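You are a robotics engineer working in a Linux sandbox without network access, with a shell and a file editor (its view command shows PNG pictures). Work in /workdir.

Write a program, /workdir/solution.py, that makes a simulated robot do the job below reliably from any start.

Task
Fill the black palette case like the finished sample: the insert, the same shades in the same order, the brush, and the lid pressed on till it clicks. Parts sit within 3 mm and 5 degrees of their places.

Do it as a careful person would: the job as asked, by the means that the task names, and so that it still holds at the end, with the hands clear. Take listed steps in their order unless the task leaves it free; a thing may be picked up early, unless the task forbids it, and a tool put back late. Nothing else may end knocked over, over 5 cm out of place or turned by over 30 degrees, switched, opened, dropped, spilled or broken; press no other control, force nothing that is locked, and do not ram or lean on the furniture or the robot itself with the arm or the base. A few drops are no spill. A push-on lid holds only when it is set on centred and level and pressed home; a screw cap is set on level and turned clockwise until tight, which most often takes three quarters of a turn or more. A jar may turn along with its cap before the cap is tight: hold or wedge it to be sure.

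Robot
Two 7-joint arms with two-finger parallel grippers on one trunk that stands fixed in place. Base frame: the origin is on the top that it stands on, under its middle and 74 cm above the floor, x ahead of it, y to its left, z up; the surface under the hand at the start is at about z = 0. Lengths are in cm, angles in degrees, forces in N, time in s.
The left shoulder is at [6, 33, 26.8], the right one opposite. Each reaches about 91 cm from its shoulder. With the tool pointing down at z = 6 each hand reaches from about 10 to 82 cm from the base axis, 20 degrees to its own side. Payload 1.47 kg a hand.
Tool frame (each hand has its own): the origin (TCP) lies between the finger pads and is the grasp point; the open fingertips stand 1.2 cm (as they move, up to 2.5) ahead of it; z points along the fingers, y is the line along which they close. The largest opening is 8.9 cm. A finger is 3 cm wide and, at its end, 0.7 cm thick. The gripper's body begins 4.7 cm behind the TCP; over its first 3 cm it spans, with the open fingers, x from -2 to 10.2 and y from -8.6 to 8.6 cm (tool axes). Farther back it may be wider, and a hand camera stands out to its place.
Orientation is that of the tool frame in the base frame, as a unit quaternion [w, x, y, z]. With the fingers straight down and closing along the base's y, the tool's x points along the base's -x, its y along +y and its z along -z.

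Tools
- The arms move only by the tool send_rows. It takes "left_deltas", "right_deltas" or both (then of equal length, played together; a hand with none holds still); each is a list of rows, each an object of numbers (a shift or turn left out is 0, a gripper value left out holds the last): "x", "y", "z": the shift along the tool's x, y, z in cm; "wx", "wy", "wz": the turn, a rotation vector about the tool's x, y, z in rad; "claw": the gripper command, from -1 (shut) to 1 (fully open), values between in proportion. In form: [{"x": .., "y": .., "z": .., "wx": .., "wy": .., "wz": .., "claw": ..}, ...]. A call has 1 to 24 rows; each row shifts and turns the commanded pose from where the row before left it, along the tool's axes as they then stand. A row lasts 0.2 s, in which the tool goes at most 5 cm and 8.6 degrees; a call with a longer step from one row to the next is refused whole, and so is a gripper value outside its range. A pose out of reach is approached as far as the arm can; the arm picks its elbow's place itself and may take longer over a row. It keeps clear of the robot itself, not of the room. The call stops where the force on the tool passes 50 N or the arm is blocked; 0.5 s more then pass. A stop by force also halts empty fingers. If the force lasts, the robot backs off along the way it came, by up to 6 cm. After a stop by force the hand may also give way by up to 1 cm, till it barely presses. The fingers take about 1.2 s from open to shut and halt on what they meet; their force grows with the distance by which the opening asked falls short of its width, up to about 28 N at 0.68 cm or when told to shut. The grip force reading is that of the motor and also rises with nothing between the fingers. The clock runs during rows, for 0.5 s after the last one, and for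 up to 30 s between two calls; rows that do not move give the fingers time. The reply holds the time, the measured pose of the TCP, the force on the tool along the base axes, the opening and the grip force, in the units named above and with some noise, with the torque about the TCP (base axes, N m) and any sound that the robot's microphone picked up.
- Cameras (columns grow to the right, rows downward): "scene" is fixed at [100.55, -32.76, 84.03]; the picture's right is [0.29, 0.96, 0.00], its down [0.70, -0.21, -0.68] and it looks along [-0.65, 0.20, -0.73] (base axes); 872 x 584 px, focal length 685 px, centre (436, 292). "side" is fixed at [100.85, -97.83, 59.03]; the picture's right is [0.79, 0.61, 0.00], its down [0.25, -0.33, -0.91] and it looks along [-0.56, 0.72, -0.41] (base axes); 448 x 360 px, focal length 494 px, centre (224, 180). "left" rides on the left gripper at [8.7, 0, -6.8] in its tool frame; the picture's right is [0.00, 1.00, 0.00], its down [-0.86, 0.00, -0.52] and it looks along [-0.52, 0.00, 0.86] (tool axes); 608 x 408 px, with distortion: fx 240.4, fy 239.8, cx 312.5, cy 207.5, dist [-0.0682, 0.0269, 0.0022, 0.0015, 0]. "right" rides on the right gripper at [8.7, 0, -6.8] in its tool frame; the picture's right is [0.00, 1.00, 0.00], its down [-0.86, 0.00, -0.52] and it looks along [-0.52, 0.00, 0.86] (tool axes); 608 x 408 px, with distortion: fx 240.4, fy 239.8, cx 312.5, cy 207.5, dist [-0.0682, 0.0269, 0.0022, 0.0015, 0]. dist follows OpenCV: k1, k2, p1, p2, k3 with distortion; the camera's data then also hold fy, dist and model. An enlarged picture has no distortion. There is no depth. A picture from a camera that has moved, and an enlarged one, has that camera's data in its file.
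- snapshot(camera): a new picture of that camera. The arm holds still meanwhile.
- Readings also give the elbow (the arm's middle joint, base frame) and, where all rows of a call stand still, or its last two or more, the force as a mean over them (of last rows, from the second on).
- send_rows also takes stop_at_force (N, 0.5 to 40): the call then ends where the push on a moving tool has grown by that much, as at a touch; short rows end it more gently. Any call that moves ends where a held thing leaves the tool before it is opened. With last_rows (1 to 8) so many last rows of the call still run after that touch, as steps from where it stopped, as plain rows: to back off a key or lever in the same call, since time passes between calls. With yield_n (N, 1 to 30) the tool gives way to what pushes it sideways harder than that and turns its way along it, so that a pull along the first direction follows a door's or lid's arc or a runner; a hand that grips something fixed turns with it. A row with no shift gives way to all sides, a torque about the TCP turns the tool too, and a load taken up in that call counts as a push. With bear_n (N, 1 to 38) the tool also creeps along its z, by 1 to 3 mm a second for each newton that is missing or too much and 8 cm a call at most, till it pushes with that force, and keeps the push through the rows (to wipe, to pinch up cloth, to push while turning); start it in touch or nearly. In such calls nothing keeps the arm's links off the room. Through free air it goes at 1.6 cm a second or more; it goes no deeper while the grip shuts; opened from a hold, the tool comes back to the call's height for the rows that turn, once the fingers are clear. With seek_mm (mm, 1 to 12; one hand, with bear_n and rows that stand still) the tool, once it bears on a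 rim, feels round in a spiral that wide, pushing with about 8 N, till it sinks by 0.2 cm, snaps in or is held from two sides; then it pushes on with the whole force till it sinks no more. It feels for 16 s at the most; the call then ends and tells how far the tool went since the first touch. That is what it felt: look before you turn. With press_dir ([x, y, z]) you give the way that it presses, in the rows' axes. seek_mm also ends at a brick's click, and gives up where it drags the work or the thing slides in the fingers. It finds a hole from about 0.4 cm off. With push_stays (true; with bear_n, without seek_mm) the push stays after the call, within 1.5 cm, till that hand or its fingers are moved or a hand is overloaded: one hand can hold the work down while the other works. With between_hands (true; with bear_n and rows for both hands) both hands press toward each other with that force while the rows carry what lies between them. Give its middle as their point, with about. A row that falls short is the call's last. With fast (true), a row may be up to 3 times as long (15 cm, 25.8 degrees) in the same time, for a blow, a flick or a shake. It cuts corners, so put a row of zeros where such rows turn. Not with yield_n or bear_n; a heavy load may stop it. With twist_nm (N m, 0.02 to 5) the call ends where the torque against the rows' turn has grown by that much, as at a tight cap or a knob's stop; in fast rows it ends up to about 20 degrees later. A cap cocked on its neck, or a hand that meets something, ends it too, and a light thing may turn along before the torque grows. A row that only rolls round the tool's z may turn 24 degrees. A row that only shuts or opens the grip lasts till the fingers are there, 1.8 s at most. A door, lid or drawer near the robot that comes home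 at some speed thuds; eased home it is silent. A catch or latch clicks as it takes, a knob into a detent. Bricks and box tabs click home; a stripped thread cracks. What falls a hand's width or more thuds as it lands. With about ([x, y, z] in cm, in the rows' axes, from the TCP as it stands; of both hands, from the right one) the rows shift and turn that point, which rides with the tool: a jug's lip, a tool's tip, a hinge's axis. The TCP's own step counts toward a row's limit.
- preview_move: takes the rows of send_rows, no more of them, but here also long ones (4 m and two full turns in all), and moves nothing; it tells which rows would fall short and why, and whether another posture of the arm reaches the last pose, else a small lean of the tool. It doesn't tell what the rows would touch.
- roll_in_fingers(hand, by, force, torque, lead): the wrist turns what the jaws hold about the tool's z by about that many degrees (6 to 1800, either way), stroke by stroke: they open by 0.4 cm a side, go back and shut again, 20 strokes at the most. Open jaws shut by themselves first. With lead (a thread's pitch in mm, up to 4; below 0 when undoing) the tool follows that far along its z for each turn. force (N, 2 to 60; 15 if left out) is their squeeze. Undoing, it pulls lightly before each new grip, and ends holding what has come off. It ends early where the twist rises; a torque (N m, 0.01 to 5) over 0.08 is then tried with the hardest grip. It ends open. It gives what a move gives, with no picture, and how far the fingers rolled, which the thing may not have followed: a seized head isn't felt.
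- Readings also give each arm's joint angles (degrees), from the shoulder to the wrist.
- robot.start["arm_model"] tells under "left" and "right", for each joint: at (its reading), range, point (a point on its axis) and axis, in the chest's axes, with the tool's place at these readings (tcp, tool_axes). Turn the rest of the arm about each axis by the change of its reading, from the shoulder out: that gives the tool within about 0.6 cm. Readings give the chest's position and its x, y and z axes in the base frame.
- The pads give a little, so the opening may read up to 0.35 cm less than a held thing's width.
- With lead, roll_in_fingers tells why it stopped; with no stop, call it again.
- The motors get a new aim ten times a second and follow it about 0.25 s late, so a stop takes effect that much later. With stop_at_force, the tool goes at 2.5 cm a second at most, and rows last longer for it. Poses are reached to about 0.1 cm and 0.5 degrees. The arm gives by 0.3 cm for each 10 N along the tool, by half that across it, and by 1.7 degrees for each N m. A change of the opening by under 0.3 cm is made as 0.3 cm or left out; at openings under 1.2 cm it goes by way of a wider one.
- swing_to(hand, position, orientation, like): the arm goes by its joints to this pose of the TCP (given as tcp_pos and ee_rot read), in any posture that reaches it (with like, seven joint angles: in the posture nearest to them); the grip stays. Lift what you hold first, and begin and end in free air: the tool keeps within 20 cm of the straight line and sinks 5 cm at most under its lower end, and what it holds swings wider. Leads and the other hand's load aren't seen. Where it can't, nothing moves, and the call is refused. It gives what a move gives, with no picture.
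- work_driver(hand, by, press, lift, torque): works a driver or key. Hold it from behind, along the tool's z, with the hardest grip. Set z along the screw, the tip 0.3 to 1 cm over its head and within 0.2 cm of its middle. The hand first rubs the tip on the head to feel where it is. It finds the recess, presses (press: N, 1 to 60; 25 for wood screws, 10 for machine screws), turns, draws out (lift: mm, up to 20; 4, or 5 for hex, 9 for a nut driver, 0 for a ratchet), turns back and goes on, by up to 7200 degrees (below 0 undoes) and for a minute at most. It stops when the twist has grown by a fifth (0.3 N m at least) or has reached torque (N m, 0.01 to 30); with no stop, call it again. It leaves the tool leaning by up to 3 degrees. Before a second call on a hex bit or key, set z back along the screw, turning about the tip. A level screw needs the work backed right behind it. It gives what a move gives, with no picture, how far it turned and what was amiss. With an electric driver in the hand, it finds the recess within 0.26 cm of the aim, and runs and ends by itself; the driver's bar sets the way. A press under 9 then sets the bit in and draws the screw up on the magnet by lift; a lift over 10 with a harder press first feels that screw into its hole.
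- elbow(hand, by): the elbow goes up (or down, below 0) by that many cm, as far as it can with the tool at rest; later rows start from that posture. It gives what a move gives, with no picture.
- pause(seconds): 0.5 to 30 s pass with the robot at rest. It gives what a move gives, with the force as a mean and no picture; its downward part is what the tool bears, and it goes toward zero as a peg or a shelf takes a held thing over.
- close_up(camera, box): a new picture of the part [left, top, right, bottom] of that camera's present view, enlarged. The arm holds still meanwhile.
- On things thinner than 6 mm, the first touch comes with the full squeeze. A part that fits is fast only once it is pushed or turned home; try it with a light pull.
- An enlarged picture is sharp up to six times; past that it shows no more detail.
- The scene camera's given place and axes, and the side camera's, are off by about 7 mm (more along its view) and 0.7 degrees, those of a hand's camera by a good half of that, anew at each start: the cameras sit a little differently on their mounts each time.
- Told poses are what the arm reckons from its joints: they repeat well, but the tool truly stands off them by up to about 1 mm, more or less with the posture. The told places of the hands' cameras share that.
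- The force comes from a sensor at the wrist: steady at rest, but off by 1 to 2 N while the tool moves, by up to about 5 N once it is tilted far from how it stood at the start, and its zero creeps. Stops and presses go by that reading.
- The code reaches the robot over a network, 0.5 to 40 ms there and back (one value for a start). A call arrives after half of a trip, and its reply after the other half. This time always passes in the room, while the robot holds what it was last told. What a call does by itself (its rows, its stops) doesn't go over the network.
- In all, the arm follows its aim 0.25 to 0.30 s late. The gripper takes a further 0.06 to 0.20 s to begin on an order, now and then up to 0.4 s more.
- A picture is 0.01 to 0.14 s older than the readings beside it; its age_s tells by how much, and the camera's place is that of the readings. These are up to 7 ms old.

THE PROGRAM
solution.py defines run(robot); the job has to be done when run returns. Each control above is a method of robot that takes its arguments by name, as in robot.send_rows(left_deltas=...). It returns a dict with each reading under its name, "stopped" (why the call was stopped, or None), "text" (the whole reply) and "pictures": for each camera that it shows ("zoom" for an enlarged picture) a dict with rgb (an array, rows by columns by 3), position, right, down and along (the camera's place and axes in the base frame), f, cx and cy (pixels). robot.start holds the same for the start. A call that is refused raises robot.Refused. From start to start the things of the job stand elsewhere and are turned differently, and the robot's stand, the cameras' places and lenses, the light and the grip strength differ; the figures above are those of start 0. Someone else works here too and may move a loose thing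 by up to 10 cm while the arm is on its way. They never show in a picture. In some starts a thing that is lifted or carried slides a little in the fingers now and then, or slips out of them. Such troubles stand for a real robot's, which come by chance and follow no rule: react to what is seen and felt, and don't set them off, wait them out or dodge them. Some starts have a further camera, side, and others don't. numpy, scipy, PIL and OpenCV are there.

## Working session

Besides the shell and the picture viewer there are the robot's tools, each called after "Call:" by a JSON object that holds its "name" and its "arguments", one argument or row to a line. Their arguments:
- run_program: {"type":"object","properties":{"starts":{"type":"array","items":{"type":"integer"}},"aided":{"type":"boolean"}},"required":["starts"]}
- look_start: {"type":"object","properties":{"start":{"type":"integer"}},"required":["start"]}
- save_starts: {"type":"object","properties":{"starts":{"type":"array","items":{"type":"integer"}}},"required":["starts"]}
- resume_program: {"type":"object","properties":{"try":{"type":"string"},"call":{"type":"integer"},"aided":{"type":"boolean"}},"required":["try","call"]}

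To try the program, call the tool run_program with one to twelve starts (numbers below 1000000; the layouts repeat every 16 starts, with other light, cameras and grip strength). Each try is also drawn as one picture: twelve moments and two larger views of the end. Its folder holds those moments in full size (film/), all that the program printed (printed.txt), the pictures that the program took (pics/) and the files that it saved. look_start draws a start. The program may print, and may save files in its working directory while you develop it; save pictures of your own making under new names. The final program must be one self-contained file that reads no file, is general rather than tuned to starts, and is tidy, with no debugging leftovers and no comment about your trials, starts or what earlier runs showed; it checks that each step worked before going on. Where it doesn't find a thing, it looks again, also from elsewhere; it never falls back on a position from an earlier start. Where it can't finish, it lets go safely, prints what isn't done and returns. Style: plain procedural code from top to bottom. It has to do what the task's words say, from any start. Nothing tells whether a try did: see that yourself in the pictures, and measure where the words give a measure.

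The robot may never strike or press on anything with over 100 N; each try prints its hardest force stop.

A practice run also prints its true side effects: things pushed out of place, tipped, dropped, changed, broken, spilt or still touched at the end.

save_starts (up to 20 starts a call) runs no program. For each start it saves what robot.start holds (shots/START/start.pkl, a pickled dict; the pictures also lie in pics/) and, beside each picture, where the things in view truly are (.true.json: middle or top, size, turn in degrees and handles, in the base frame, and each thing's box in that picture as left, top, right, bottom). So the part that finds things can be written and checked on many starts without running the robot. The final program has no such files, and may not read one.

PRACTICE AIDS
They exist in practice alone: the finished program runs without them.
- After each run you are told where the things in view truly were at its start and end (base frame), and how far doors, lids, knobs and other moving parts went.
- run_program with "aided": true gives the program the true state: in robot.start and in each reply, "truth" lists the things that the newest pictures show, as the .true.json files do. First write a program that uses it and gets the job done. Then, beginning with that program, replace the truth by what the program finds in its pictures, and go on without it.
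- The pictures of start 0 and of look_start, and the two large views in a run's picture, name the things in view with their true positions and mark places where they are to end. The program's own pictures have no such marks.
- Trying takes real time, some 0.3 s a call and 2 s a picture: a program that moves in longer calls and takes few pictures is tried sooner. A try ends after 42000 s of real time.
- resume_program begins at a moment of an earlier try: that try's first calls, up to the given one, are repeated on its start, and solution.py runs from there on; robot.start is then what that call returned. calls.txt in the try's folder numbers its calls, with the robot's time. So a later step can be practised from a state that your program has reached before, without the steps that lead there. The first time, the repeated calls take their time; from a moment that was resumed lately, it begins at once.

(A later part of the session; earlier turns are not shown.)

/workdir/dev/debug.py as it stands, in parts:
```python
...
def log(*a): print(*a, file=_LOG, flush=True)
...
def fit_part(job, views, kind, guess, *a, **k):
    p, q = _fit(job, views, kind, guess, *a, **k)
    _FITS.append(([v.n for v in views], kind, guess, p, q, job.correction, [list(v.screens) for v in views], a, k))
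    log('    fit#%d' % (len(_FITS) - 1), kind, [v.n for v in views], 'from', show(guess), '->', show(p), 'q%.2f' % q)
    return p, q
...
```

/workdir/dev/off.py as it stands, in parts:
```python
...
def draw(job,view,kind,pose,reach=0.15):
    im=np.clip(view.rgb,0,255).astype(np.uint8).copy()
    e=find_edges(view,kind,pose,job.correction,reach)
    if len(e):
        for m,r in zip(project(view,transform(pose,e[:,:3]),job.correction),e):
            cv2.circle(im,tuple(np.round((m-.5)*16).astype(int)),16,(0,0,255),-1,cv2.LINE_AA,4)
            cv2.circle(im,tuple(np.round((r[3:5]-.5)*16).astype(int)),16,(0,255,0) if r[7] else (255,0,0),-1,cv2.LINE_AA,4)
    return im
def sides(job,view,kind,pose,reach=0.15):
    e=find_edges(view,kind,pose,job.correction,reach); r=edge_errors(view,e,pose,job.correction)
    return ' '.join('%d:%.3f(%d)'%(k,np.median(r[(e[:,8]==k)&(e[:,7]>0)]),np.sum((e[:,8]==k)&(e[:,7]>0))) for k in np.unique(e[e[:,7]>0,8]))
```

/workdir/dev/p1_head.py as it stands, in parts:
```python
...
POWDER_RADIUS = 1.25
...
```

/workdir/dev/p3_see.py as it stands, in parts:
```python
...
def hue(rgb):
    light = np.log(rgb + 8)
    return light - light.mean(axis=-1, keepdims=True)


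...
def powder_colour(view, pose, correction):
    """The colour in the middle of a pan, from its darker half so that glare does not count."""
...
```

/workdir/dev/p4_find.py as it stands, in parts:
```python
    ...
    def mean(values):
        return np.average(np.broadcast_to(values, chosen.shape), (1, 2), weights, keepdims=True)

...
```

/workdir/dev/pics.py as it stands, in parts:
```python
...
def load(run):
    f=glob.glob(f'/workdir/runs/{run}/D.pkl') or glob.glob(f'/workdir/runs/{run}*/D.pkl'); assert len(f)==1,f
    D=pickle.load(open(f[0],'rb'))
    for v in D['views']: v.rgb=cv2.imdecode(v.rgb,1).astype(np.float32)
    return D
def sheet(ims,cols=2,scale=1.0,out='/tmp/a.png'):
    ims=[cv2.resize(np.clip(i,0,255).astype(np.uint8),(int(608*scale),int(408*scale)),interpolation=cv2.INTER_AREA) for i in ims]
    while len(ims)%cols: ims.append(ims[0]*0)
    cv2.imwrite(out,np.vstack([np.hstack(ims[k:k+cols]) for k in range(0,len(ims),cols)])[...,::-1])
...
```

```bash
cd /workdir && cat dev/p6_work.py; cat dev/debug.py; cat dev/off.py
```

```text
# ---------------------------------------------------------------- handling parts

def seat_of(job, part):
    return at_height(levelled(part.base.pose), job.rim) @ part.seat


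def squared(kind, pose, like):
    """The pose without the turn that the part's shape leaves open: a pan's heading, the brush's roll."""
    if kind == "pan":
        return pose @ frame(yaw=heading(like) - heading(pose))
    if kind == "brush":
        return frame(*pose[:3, 3], heading(pose), -np.degrees(np.arcsin(pose[2, 0])))
    return turned_like(pose, like) if kind == "lid" else pose


def choose_grip(job, part, failed):
    """A tool pose and an opening with room for the fingers, in reach and unlike the grips that failed."""
    _, width, above, _ = SIZE[part.kind]
    pose = squared(part.kind, part.pose, job.aim)
    # The hand follows a long part's tilt. It takes a leaning pan from straight above, across its level diameter.
    plane = pose if lean(pose) > 2.5 and part.kind != "pan" else levelled(pose)
    middle = np.r_[-0.2 * pose[:2, 2], 0] if part.kind == "pan" else np.zeros(3)
    turns = range(0, 360, 15 if part.kind == "pan" else 180)
    shifts = GRIP_RANGE[part.kind] * np.linspace(-1, 1, 7)
    height = above - GRIP_DEPTH[part.kind] + tip_reach(width)
    options = []
    for turn, shift, room in product(turns, shifts, (0.7, 0.35)):
        grip = frame(*middle) @ plane @ frame(yaw=turn) @ frame(x=shift, z=height) @ DOWN
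        fingers = transform(grip, finger_points(width + 2 * room))
        overlap = np.clip(skyline(job, fingers, 0.3, part) - fingers[:, 2], 0, None)
        crowding = overlap.max() + overlap.sum() / 30
        slant = max(0.0, abs(grip[:3, 1] @ pose[:3, 2]) - 0.04)
        again = sum(gap(grip, old)[0] < 1.2 and gap(grip, old)[1] < 40 for old in failed)
        swivel = abs(wrap(heading(grip) - heading(job.aim))) / 100
        if abs(wrist_turn(grip)[0]) < 155:
            options.append((20 * (crowding + slant) + 3 * again + 0.3 * abs(shift) - room + swivel, grip, room))
    for _, grip, room in sorted(options, key=lambda option: option[0]):
        if reachable(job, grip):
            return grip, width + 2 * room, inv(grip) @ pose
    raise GiveUp(f"the {part.name} is out of reach")


def holds(job, part):
    return -0.35 < opening(job) - SIZE[part.kind][1] < 0.25


def clings(job, part):
    """Does a picture show the part still hanging on one of the open fingers?"""
    width = SIZE[part.kind][1]
    lift = tip_reach(opening(job)) - tip_reach(width)
    room = (opening(job) - width) / 2
    poses = [tool_pose(job.reply) @ frame(y=y, z=lift) @ job.in_hand for y in (-room, room)]
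    view = look_at(job, np.vstack([corners(part.kind, pose, 0.5) for pose in poses]))
    fits = [fit_part(job, [view], part.kind, guess, 0.4, 0.1, 2.0) for guess in poses]
    return any(quality > 0.8 and gap(pose, guess)[0] < 0.6 for (pose, quality), guess in zip(fits, poses))


def let_go(job, room):
    """Open by this much a side with the fingertips keeping their height, and rise.

    A part that clings to a finger is set down, gripped and let go of once more.
    """
    part, place = job.held, job.aim
    width = SIZE[part.kind][1]
    for _ in range(4):
        for wider in width + room * np.array([0.5, 1.0, 1.5, 2.0]):
            set_opening(job, wider, max(0.0, tip_reach(opening(job)) - tip_reach(wider)) if width > 4 else 0.0)
        job.held = None
        rise(job)
        if not clings(job, part):
            return
        set_opening(job, width - 0.8)
        lower(job, place, 3)
    raise GiveUp(f"the {part.name} clings to the fingers")


def pick_up(job, part, failed):
    """Grip the part and lift it a little. A grip that fails is added to the failed ones."""
    grip, span, in_hand = choose_grip(job, part, failed)
    set_opening(job, span)
    if travel(job, grip @ frame(z=-2.5)) and send(job, grip @ frame(z=-1.0), 0.5, stop_at_force=4):
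        lower(job, grip, 3)
    short = to_vector(inv(tool_pose(job.reply)) @ grip)[2]
    if short < GRIP_DEPTH[part.kind] - 0.15:
        set_opening(job, SIZE[part.kind][1] - 0.8)
        if holds(job, part):
            job.held, job.in_hand, job.clicked = part, frame(z=short) @ in_hand, False
            if part.first_grip is None:
                part.first_grip, part.first_place = grip, part.pose
                if part.kind == "pan":
                    job.things.append(new_thing("post", "post", frame(z=-SIZE["pan"][3]) @ levelled(part.pose)))
            rise(job, 1.5)
            return True
        set_opening(job, span)
    failed.append(grip)
    rise(job)
    return False


def put_back(job):
    """Set what is held down where it was first taken from. False if nothing is held or it slips out."""
    part = job.held
    if part is None:
        return False
    goal = frame(*(part.first_place - part.first_grip @ job.in_hand)[:3, 3]) @ part.first_grip
    if holds(job, part):
        travel(job, frame(z=1.5) @ goal)
    if holds(job, part):
        lower(job, at_height(job.aim, goal[2, 3]), 3)
    part.pose = tool_pose(job.reply) @ job.in_hand
    if holds(job, part):
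        let_go(job, 0.7)
        return True
    part.pose, job.held = at_height(levelled(part.pose), levels_for(job, part).min()), None
    rise(job)
    return False


def measure_load(job, part):
    """See how the part sits in the fingers now. True if the picture shows it."""
    guess = tool_pose(job.reply) @ job.in_hand
    view = look_at(job, corners(part.kind, guess, 1.0))
    slides, z_spread = ([0.0], 0.12) if part.kind in ("pan", "brush") else ([0.0, 0.5], 1.0)
    pose = recognise(job, view, part, guess, guess[2, 3] - np.array(slides), z_spread)
    if pose is None or gap(pose, guess)[0] > 3 or not holds(job, part):
        return False
    job.in_hand = inv(view.tool) @ squared(part.kind, pose, guess)
    return True


def check_base(job, part):
    """Look past the load, or through the clear lid, at the case or the insert. True if it is still in its place."""
    base = part.base
    view = look_at(job, corners(base.kind, base.pose, 0.9))
    length, width, above, below = SIZE[part.kind]
    view.screens = [(view.tool @ job.in_hand @ frame(z=z), (length / 2 + 0.2, width / 2 + 0.2))
                    for z in (above, -below) if part is not job.lid]
    z_spread = 0.05 if base is job.case else 0.2
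    pose, quality = fit_part(job, [view], base.kind, base.pose, 0.3, z_spread, 0.3, min_sides=1)
    if quality < GOOD_FIT or apart(pose, base.pose) > 0.25:
        return False
    if base is job.insert:
        base.pose = pose
    return True


def hand_at_seat(job, part):
    """The tool pose that puts the held part on its seat."""
    seat = seat_of(job, part)
    if part.kind == "pan":
        return easier_way(seat) @ DOWN @ frame(*-job.in_hand[:3, 3])
    if part is job.lid:
        seat = turned_like(seat, easier_way(seat) @ DOWN @ job.in_hand)
    return seat @ inv(job.in_hand)


def lookout(job, part):
    """Where the load is looked at: over its seat or, for a part as wide as the case, away from the sample."""
    pose = hand_at_seat(job, part)
    if part.kind in ("insert", "lid"):
        away = -np.sign(transform(inv(job.case.pose), job.sample[:3, 3])[1])
        eye = transform(frame(*transform(part.base.pose, (0, 8.0 * away, 0)), heading(pose)), (7.6, 0, 0))
        pose = hand_for_eye(job, eye, heading(pose))
    return at_height(pose, safe_height(job, pose, pose))


def set_in(job, part):
    """Carry the held part to its seat and let go of it there. False if it did not get there."""
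    for _ in range(3):
        if not (travel(job, lookout(job, part)) and holds(job, part) and measure_load(job, part)):
            return False
        if part is job.lid and not travel(job, frame(z=1.7) @ hand_at_seat(job, part)):
            return False
        if not check_base(job, part):
            return False
        goal = hand_at_seat(job, part)
        if not travel(job, frame(z=1.7) @ goal):
            return False
        # The insert fits tightly, so it is only started here and pushed home with the fingertips.
        short, force = (0.35, 5) if part is job.insert else (-0.05, 3)
        lower(job, frame(z=short) @ goal, force)
        if not holds(job, part):
            return False
        if tool_pose(job.reply)[2, 3] - goal[2, 3] < 0.8:
            part.pose = seat_of(job, part)
            let_go(job, 1.1)
            return True
        rise(job, 2.0)
    return False


def in_place(job, part, attempt):
    """Does the part, as last seen, lie in its seat or squarely over it? A lid is held to a finer limit at first."""
    off = inv(seat_of(job, part)) @ part.pose
    x, y, z = off[:3, 3]
    skew = abs(wrap(heading(turned_like(off, np.eye(4)) if part is job.lid else off)))
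    if part.kind == "pan":
        return np.hypot(x, y) < 0.25 and abs(z) < 0.2 and lean(off) < 4
    if part is job.brush:
        return abs(x) < 0.7 and abs(y) < 0.25 and skew < 2
    limit = 0.14 if part is job.lid and attempt < 3 else 0.25
    return np.hypot(x, y) < limit and abs(z) < 0.9 and skew < 2


def nudge_into_well(job, pan):
    """Slide a pan that rides on its well's edge to the middle, by closing the fingers about that middle."""
    seat = seat_of(job, pan)
    x, y = pan.pose[:2, 3] - seat[:2, 3]
    span = SIZE["pan"][1] + 2 * np.hypot(x, y) + 1.0
    goal = easier_way(frame(*seat[:3, 3], np.degrees(np.arctan2(y, x)) + 90))
    goal = goal @ frame(z=0.14 + tip_reach(SIZE["pan"][1])) @ DOWN
    set_opening(job, span)
    if travel(job, frame(z=1.5) @ goal) and lower(job, goal, 3):
        set_opening(job, SIZE["pan"][1] - 0.4)
        set_opening(job, span)
    rise(job)


def press(job, done):
    """Push with growing force, giving way sideways, until done says so; then ease off."""
    reached = False
    for force in (8, 14, 20, 26, 32, 38, 38):
        x, y, _ = 0.012 * job.aim[:3, :3].T @ job.reply["right_wrist_force"]
        play(job, [{"x": float(x), "y": float(y)}] + [{"z": 0}] * 7, bear_n=force)
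        reached = done()
        if reached or job.reply["stopped"]:
            break
    play(job, [{"z": 0}] * 8, bear_n=1)
    job.aim = tool_pose(job.reply)
    return reached


def push_insert_home(job):
    """Press the insert down until the fingertips feel its top at the height it has on the case's floor."""
    seat = seat_of(job, job.insert)
    for x in (0, -4.6, 4.6, 0):
        touched = touch_down(job, seat @ frame(x, -0.5))
        if touched:
            press(job, lambda: tip_height(job) < seat[2, 3] + 0.02)
        home = touched and x == 0 and tip_height(job) < seat[2, 3] + 0.1
        rise(job)
        if home:
            job.insert.pose = seat
            return True
    return False


def brush_lies_low(job):
    """Feel that both halves of the brush are down in the slot."""
    top = seat_of(job, job.brush) @ frame(z=SIZE["brush"][2])
    for x in (-3.2, 3.0):
        low = touch_down(job, top @ frame(x)) and tip_height(job) < top[2, 3] + 0.2
        rise(job)
        if not low:
            return False
    return True


def click_lid_shut(job):
    """Press on the lid until it is heard to click and is felt to be down."""
    top = seat_of(job, job.lid) @ frame(z=SIZE["lid"][2])
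    for x in (0, -4, 4):
        clicked = touch_down(job, top @ frame(x)) and press(job, lambda: job.clicked)
        down = tip_height(job) < top[2, 3] + 0.25
        rise(job)
        if clicked and down:
            return True
    return False


def finish_off(job, part):
    """Press home or feel a part that lies in its place. True if it is all the way down."""
    if part is job.insert:
        return push_insert_home(job)
    if part is job.brush:
        return brush_lies_low(job)
    if part is job.lid:
        return click_lid_shut(job)
    return True


def fit_in(job, part):
    """Bring the part into its seat, looking after each try whether it is there."""
    failed = []
    locate(job, part.base)
    for attempt in range(TRIES):
        locate(job, part)
        if in_place(job, part, attempt) and finish_off(job, part):
            part.done = True
            return
        if part.kind == "pan" and apart(part.pose, seat_of(job, part)) < 1.5:
            nudge_into_well(job, part)
        elif pick_up(job, part, failed) and set_in(job, part):
            continue
        # The case is not measured again while the insert may be lying across it.
        if put_back(job) or part is not job.insert:
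            locate(job, part.base)
    raise GiveUp(f"the {part.name} will not go into its place")


def withdraw(job):
    try:
        put_back(job)
    except GiveUp as trouble:
        print(f"Trouble in letting go: {trouble}.")
    move(job, at_height(job.aim, max(job.aim[2, 3], 22.0)))


def run(robot):
    lens, hand = robot.start["pictures"]["right"], tool_pose(robot.start)
    job = SimpleNamespace(robot=robot, reply=robot.start, aim=hand, held=None, in_hand=None, clicked=False,
                          lens=lens, mount=inv(hand) @ camera_pose(lens), correction=np.eye(4), screens=[],
                          rim=WORK_AREA[2], sample=None)
    job.things = [new_thing(kind, kind) for kind in ("case", "insert", "brush", "lid")]
    job.case, job.insert, job.brush, job.lid = job.things
    parts = [job.insert, new_thing("shades", "pan"), job.brush, job.lid]
    try:
        park_left_arm(job)
        find_case(job)
        feel_height(job)
        parts = plan(job)
        for part in parts:
            fit_in(job, part)
        print("Done: the case is filled like the sample and its lid has clicked shut.")
    except (GiveUp, robot.Refused) as trouble:
        print(f"Stopped: {trouble}. Not done: {', '.join(part.name for part in parts if not part.done)}.")
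    withdraw(job)


# ---- debug wrappers (development only)
import pickle as _pk, time as _tm
_LOG = open('log.txt', 'w'); _VIEWS = []; _FITS = []
np.set_printoptions(suppress=True, linewidth=200, precision=2)
def log(*a): print(*a, file=_LOG, flush=True)
def show(p): return 'None' if p is None else '(%.2f %.2f %.2f y%.1f t%.1f)' % (*p[:3, 3], heading(p), lean(p))
_take = take_picture
def take_picture(job, box):
    v = _take(job, box); v.n = len(_VIEWS); _VIEWS.append(v); return v
_fit = fit_part
def fit_part(job, views, kind, guess, *a, **k):
    p, q = _fit(job, views, kind, guess, *a, **k)
    _FITS.append(([v.n for v in views], kind, guess, p, q, job.correction, [list(v.screens) for v in views], a, k))
    log('    fit#%d' % (len(_FITS) - 1), kind, [v.n for v in views], 'from', show(guess), '->', show(p), 'q%.2f' % q)
    return p, q
_send = send
def send(job, goal, step=4.0, **o):
    ok = _send(job, goal, step, **o); r = job.reply
    e = to_vector(inv(tool_pose(r)) @ goal)
    extra = [l for l in r['text'].splitlines() if any(w in l.lower() for w in ('sound', 'click', 'thud', 'heard'))]
    log('  t%.0f send' % r['time_s'], show(goal), o or '', 'err', e[:3], np.degrees(e[3:]), 'F', r['right_wrist_force'], 'w', opening(job), r['stopped'] or '', *extra)
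    return ok
_open = set_opening
def set_opening(job, width, sink=0.0):
    _open(job, width, sink); log('  open %.2f ->' % width, opening(job), job.reply['right_grip_force'], 'F', job.reply['right_wrist_force'], show(tool_pose(job.reply)))
def _trace(name, tell=lambda r, *a: ''):
    f = globals()[name]
    def g(job, *a, **k):
        label = ' '.join(x.name if hasattr(x, 'name') else '' for x in a)
        log('>', name, label)
        r = f(job, *a, **k)
        log('<', name, label, r if isinstance(r, (bool, np.bool_)) else '', tell(r, job, *a), 't%.0f' % job.reply['time_s'])
        return r
    globals()[name] = g
_trace('locate', lambda r, job, t: show(t.pose) + (' off seat ' + show(inv(seat_of(job, t)) @ t.pose) if t.base is not None and apart(seat_of(job, t), t.pose) < 3 else ''))
_trace('pick_up', lambda r, job, *a: show(job.in_hand))
_trace('measure_load', lambda r, job, *a: show(job.in_hand))
_trace('check_base', lambda r, job, p: show(p.base.pose))
_trace('feel_height', lambda r, job: (job.rim, to_vector(job.correction) * [1, 1, 1, 57, 57, 57]))
_trace('plan', lambda r, job: (show(job.sample), [(t.name, show(t.pose), t.colour) for t in job.things]))
_trace('let_go')
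_trace('touch_down', lambda r, job, s: 'felt %.2f' % (tip_height(job) - s[2, 3]))
for _n in ('set_in', 'put_back', 'fit_in', 'push_insert_home', 'click_lid_shut', 'brush_lies_low', 'clings', 'nudge_into_well'): _trace(_n)
_press = press
def press(job, done):
    def d():
        r = done(); log('   press', show(tool_pose(job.reply)), job.reply['right_wrist_force'], opening(job), job.reply.get('heard'), [l for l in job.reply['text'].splitlines() if 'heard' in l], job.reply['stopped'], r); return r
    r = _press(job, d); log('   eased', show(tool_pose(job.reply)), job.reply['right_wrist_force']); return r
_match = match_shades
def match_shades(w, o):
    r = _match(w, o); log('   match', np.round(w).tolist(), r[:2]); return r
_shade = has_its_colour
def has_its_colour(job, thing, view, pose):
    r = _shade(job, thing, view, pose)
    if thing.kind == 'pan':
        c = powder_colour(view, pose, job.correction); log('    shade', c.round(), thing.colour.round(), '%.2f' % shade_gap(thing.colour, c), r)
    if thing.kind == 'insert' and not r: log('    not white', show(pose))
    return r
_cand = candidates
def candidates(job, view, kind, z):
    r = _cand(job, view, kind, z); log('    cand', kind, view.n, '%.1f' % z, *['%.2f(%.1f %.1f %.0f)' % (s, *p[:2, 3], heading(p)) for s, p in r[:9]]); return r
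_reach = reachable
def reachable(job, goal):
    r = _reach(job, goal)
    if not r: log('    unreachable', show(goal))
    return r
_run = run
def run(robot):
    try: _run(robot)
    finally:
        for v in _VIEWS: v.rgb = cv2.imencode('.png', v.rgb.astype(np.uint8))[1]
        _pk.dump(dict(views=_VIEWS, fits=_FITS), open('D.pkl', 'wb'))
        log('cpu', _tm.process_time())
import sys,pickle,glob,time
sys.path.insert(0,'/workdir/dev')
from pics import load,sheet
exec(''.join(open(f'/workdir/dev/{n}.py').read() for n in ('p1_head','p2_move','p3_see','p4_find')))
LAST=[]
np.set_printoptions(suppress=True,linewidth=200,precision=2)
def show(p): return '(%.2f %.2f %.2f y%.1f t%.1f)'%(*p[:3,3],heading(p),lean(p))
def draw(job,view,kind,pose,reach=0.15):
    im=np.clip(view.rgb,0,255).astype(np.uint8).copy()
    e=find_edges(view,kind,pose,job.correction,reach)
    if len(e):
        for m,r in zip(project(view,transform(pose,e[:,:3]),job.correction),e):
            cv2.circle(im,tuple(np.round((m-.5)*16).astype(int)),16,(0,0,255),-1,cv2.LINE_AA,4)
            cv2.circle(im,tuple(np.round((r[3:5]-.5)*16).astype(int)),16,(0,255,0) if r[7] else (255,0,0),-1,cv2.LINE_AA,4)
    return im
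def sides(job,view,kind,pose,reach=0.15):
    e=find_edges(view,kind,pose,job.correction,reach); r=edge_errors(view,e,pose,job.correction)
    return ' '.join('%d:%.3f(%d)'%(k,np.median(r[(e[:,8]==k)&(e[:,7]>0)]),np.sum((e[:,8]==k)&(e[:,7]>0))) for k in np.unique(e[e[:,7]>0,8]))
```

```bash
cd /workdir && ls runs | tail -15 && grep -n "\[39" runs/033_start85/log.txt | head; cat dev/multi.py; cat dev/pics.py; cat dev/audit.py
```

```text
032_start73
032_start74
032_start75
033_start75
033_start76
033_start77
033_start78
033_start79
033_start81
033_start82
033_start83
033_start84
033_start85
033_start86
033_start87
239:    fit#33 pan [39] from (44.18 -29.13 2.48 y0.0 t0.0) -> (44.34 -29.08 2.54 y0.1 t3.6) q0.91
242:    fit#34 pan [39, 40] from (44.34 -29.08 2.54 y0.1 t3.6) -> (44.28 -29.06 2.44 y0.1 t5.1) q0.68
import sys; sys.path.insert(0,'/workdir/dev')
from pics import *
ims=[]; cache={}
for a in sys.argv[3:]:
    r,ns=a.split(':'); D=cache.setdefault(r,None) or load(r); cache[r]=D
    for n in ns.split(','):
        im=D['views'][int(n)].rgb.astype(np.uint8); cv2.putText(im,r[-7:]+':'+n,(5,25),0,0.8,(255,0,0),2); ims.append(im)
sheet(ims,int(sys.argv[1]),float(sys.argv[2]))
import sys,pickle,glob,cv2,numpy as np
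def load(run):
    f=glob.glob(f'/workdir/runs/{run}/D.pkl') or glob.glob(f'/workdir/runs/{run}*/D.pkl'); assert len(f)==1,f
    D=pickle.load(open(f[0],'rb'))
    for v in D['views']: v.rgb=cv2.imdecode(v.rgb,1).astype(np.float32)
    return D
def sheet(ims,cols=2,scale=1.0,out='/tmp/a.png'):
    ims=[cv2.resize(np.clip(i,0,255).astype(np.uint8),(int(608*scale),int(408*scale)),interpolation=cv2.INTER_AREA) for i in ims]
    while len(ims)%cols: ims.append(ims[0]*0)
    cv2.imwrite(out,np.vstack([np.hstack(ims[k:k+cols]) for k in range(0,len(ims),cols)])[...,::-1])
if __name__=='__main__':
    D=load(sys.argv[1]); ims=[]
    for n in sys.argv[2].split(','):
        im=D['views'][int(n)].rgb.astype(np.uint8); cv2.putText(im,n,(5,25),0,0.8,(255,0,0),2); ims.append(im)
    sheet(ims,int(sys.argv[3]) if len(sys.argv)>3 else 2,float(sys.argv[4]) if len(sys.argv)>4 else 1)
import sys,re,glob,numpy as np
for pat in sys.argv[1:]:
  for d in sorted(glob.glob('/workdir/runs/'+pat)):
    L=open(d+'/log.txt').read().splitlines(); ev=[]; offs=[]; lowq=[]; stack=[]; last=None; Fmax=0; rel=[]; fits=[]
    for i,l in enumerate(L):
        if l.startswith('> '): stack.append(l[2:].strip())
        if l.startswith('< '):
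            top=stack.pop()
            if re.match(r'< (measure_load|check_base|pick_up|set_in|push_insert|click|brush_lies|touch_down).* False',l) or re.match(r'< (clings.*True|nudge)',l): ev.append(re.sub(r'\(.*\)','',l[2:]))
            if l.startswith('< locate'):
                if len(fits)>4: ev.append('%s: %d fits'%(top,len(fits)))
                if fits and fits[-1]<0.8: lowq.append('%s %.2f'%(top[7:],fits[-1]))
            if re.match('< (check_base|measure_load)',l) and fits and max(fits)<0.8: lowq.append('%s %.2f'%(top,max(fits)))
            m=re.match(r'< locate shade.*off seat \((\S+) (\S+) (\S+) \S+ t(\S+)\)',l)
            if m: x,y,z,t=map(float,m.groups()); offs.append((np.hypot(x,y),abs(z),t))
        if l.startswith('> ') : fits=[]
        if 'fit#' in l: fits.append(float(l.rsplit('q',1)[1]))
        if 'left the tool' in l: ev.append('SLIP in '+stack[-1])
        if 'unreachable' in l: ev.append('unreach '+stack[-1])
        if ' send ' in l:
            F=np.array(eval(re.search(r'F (\[.*?\])',l).group(1))); last=(l,F)
            if stack and not stack[-1].startswith(('touch_down','push','click')) and np.linalg.norm(F)>4 and not stack[-1].startswith('set_in insert'): ev.append('F%.0f in %s'%(np.linalg.norm(F),stack[-1]))
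        if l.startswith('> let_go') and len(stack)>1 and stack[-2].startswith('set_in'):
            rel.append('%.1f'%last[1][2])
    print(d.split('/')[-1],'| pans max xy %.2f z %.2f t %.1f'%tuple(np.max(offs,axis=0)) if offs else '', '| relF',' '.join(rel),'|',', '.join(lowq),'|','; '.join(ev))
```

```bash
cd /workdir && cat > /tmp/t1.py <<'E'
exec(open('/workdir/dev/off.py').read())
D=load('033_start85'); F=D['fits'][34]
job=SimpleNamespace(correction=F[5])
ims=[]
for n in F[0]:
    v=D['views'][n]; ims.append(v.rgb); ims.append(draw(job,v,'pan',F[3],0.3)); print(sides(job,v,'pan',F[3],0.3))
sheet(ims,2,1.0)
E
python3 /tmp/t1.py
```

```text
0:0.002(15) 1:0.052(15) 2:-0.001(15) 3:0.004(15)
0:-0.031(15) 1:0.022(15) 2:0.024(15) 3:0.087(15)
```

View /tmp/a.png

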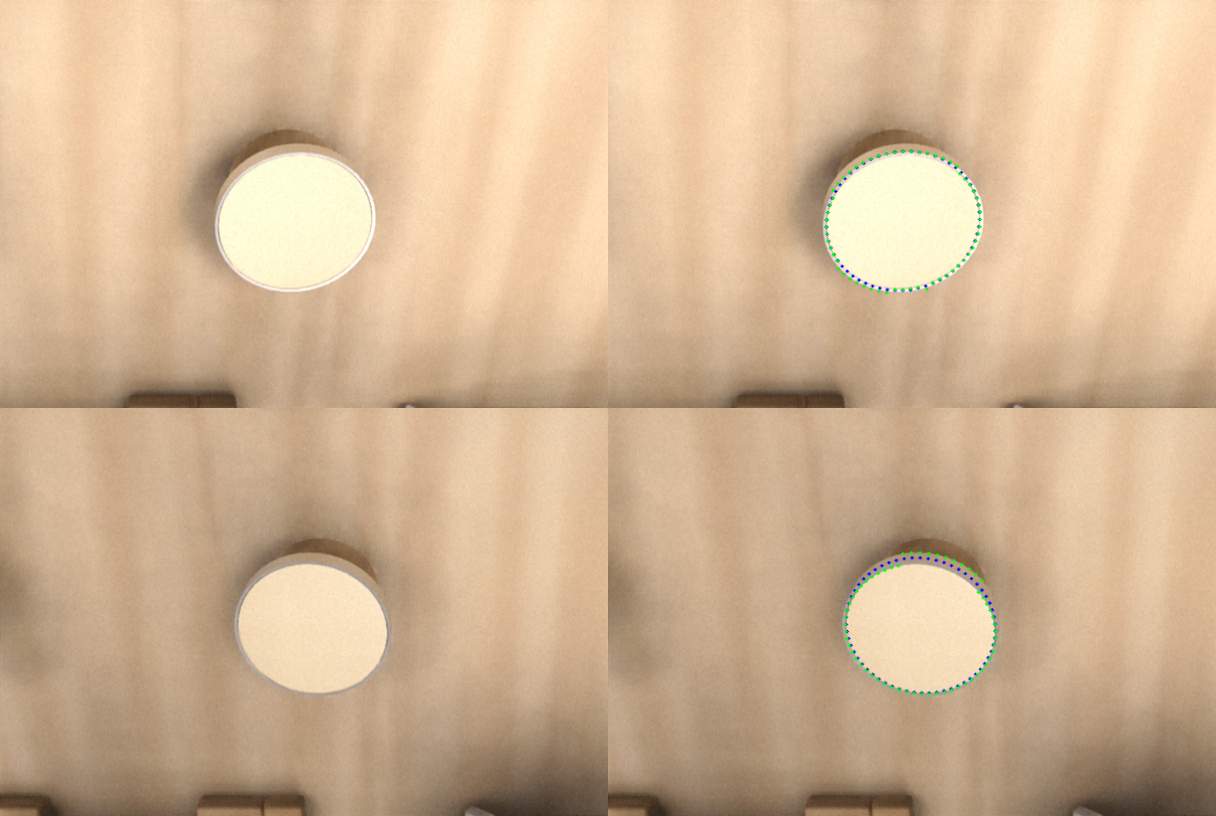

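```bash
cd /workdir && nproc && cat dev/refit.py; cat > /tmp/t2.py <<'E'
exec(open('/workdir/dev/off.py').read())
import os
K=float(sys.argv[1]); T=float(sys.argv[2])
def pan_edges(colour):
    def left_behind(rgb):
        change = norm(hue(rgb) - hue(colour), axis=-1) / max(norm(hue(colour)), 0.15)
        darker = np.log(np.mean(colour + 8) / np.mean(rgb + 8, axis=-1))
        return 100 * np.maximum.accumulate(np.minimum(np.maximum(change, K*(darker - T)), 0.85), axis=1)
    edges = []
    for angles in np.radians(np.arange(-42, 318, 6)).reshape(4, -1):
        outward = np.column_stack([np.cos(angles), np.sin(angles), 0 * angles])
        edges.append((POWDER_RADIUS * outward, outward, np.cross((0, 0, 1), outward), left_behind))
    return edges
out=[]
for d in sorted(glob.glob('/workdir/runs/03[23]_*/D.pkl')):
    r=d.split('/')[-2]; D=load(r)
    for i,F in enumerate(D['fits']):
        if F[1]!='pan': continue
        job=SimpleNamespace(correction=F[5],insert=None)
        vs=[D['views'][n] for n in F[0]]
        for v,s in zip(vs,F[6]): v.screens=s
        p,q=fit_part(job,vs,'pan',F[2],*F[7],**F[8])
        out.append((r,i,len(vs),F[7],F[3],F[4],p,q,powder_colour(vs[-1],p,F[5]),F[0]))
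pickle.dump(out,open('/tmp/pan_%s_%s.pkl'%(sys.argv[1],sys.argv[2]),'wb'))
E
time (python3 /tmp/t2.py 0 0 & python3 /tmp/t2.py 2.5 0.1 & wait)
```

```text
2
# refit all logged fits of one kind:  refit.py kind run...
exec(open('/workdir/dev/off.py').read())
kind=sys.argv[1]
for run in sys.argv[2:]:
    D=load(run); done=set()
    for i,(ns,k,guess,p,q,corr,screens,a,kw) in enumerate(D['fits']):
        if k!=kind or len(ns)>1: continue
        v=D['views'][ns[0]]; v.screens=screens[0]; job=SimpleNamespace(correction=corr)
        p2,q2=fit_part(job,[v],k,guess,*a,**kw)
        print(run,i,ns,'from',show(guess),'was',show(p),'%.2f'%q,'now',show(p2),'%.2f'%q2, powder_colour(v,p2,corr).round() if k=='pan' else '')
real	1m33.222s
user	2m52.616s
sys	0m1.324s
```

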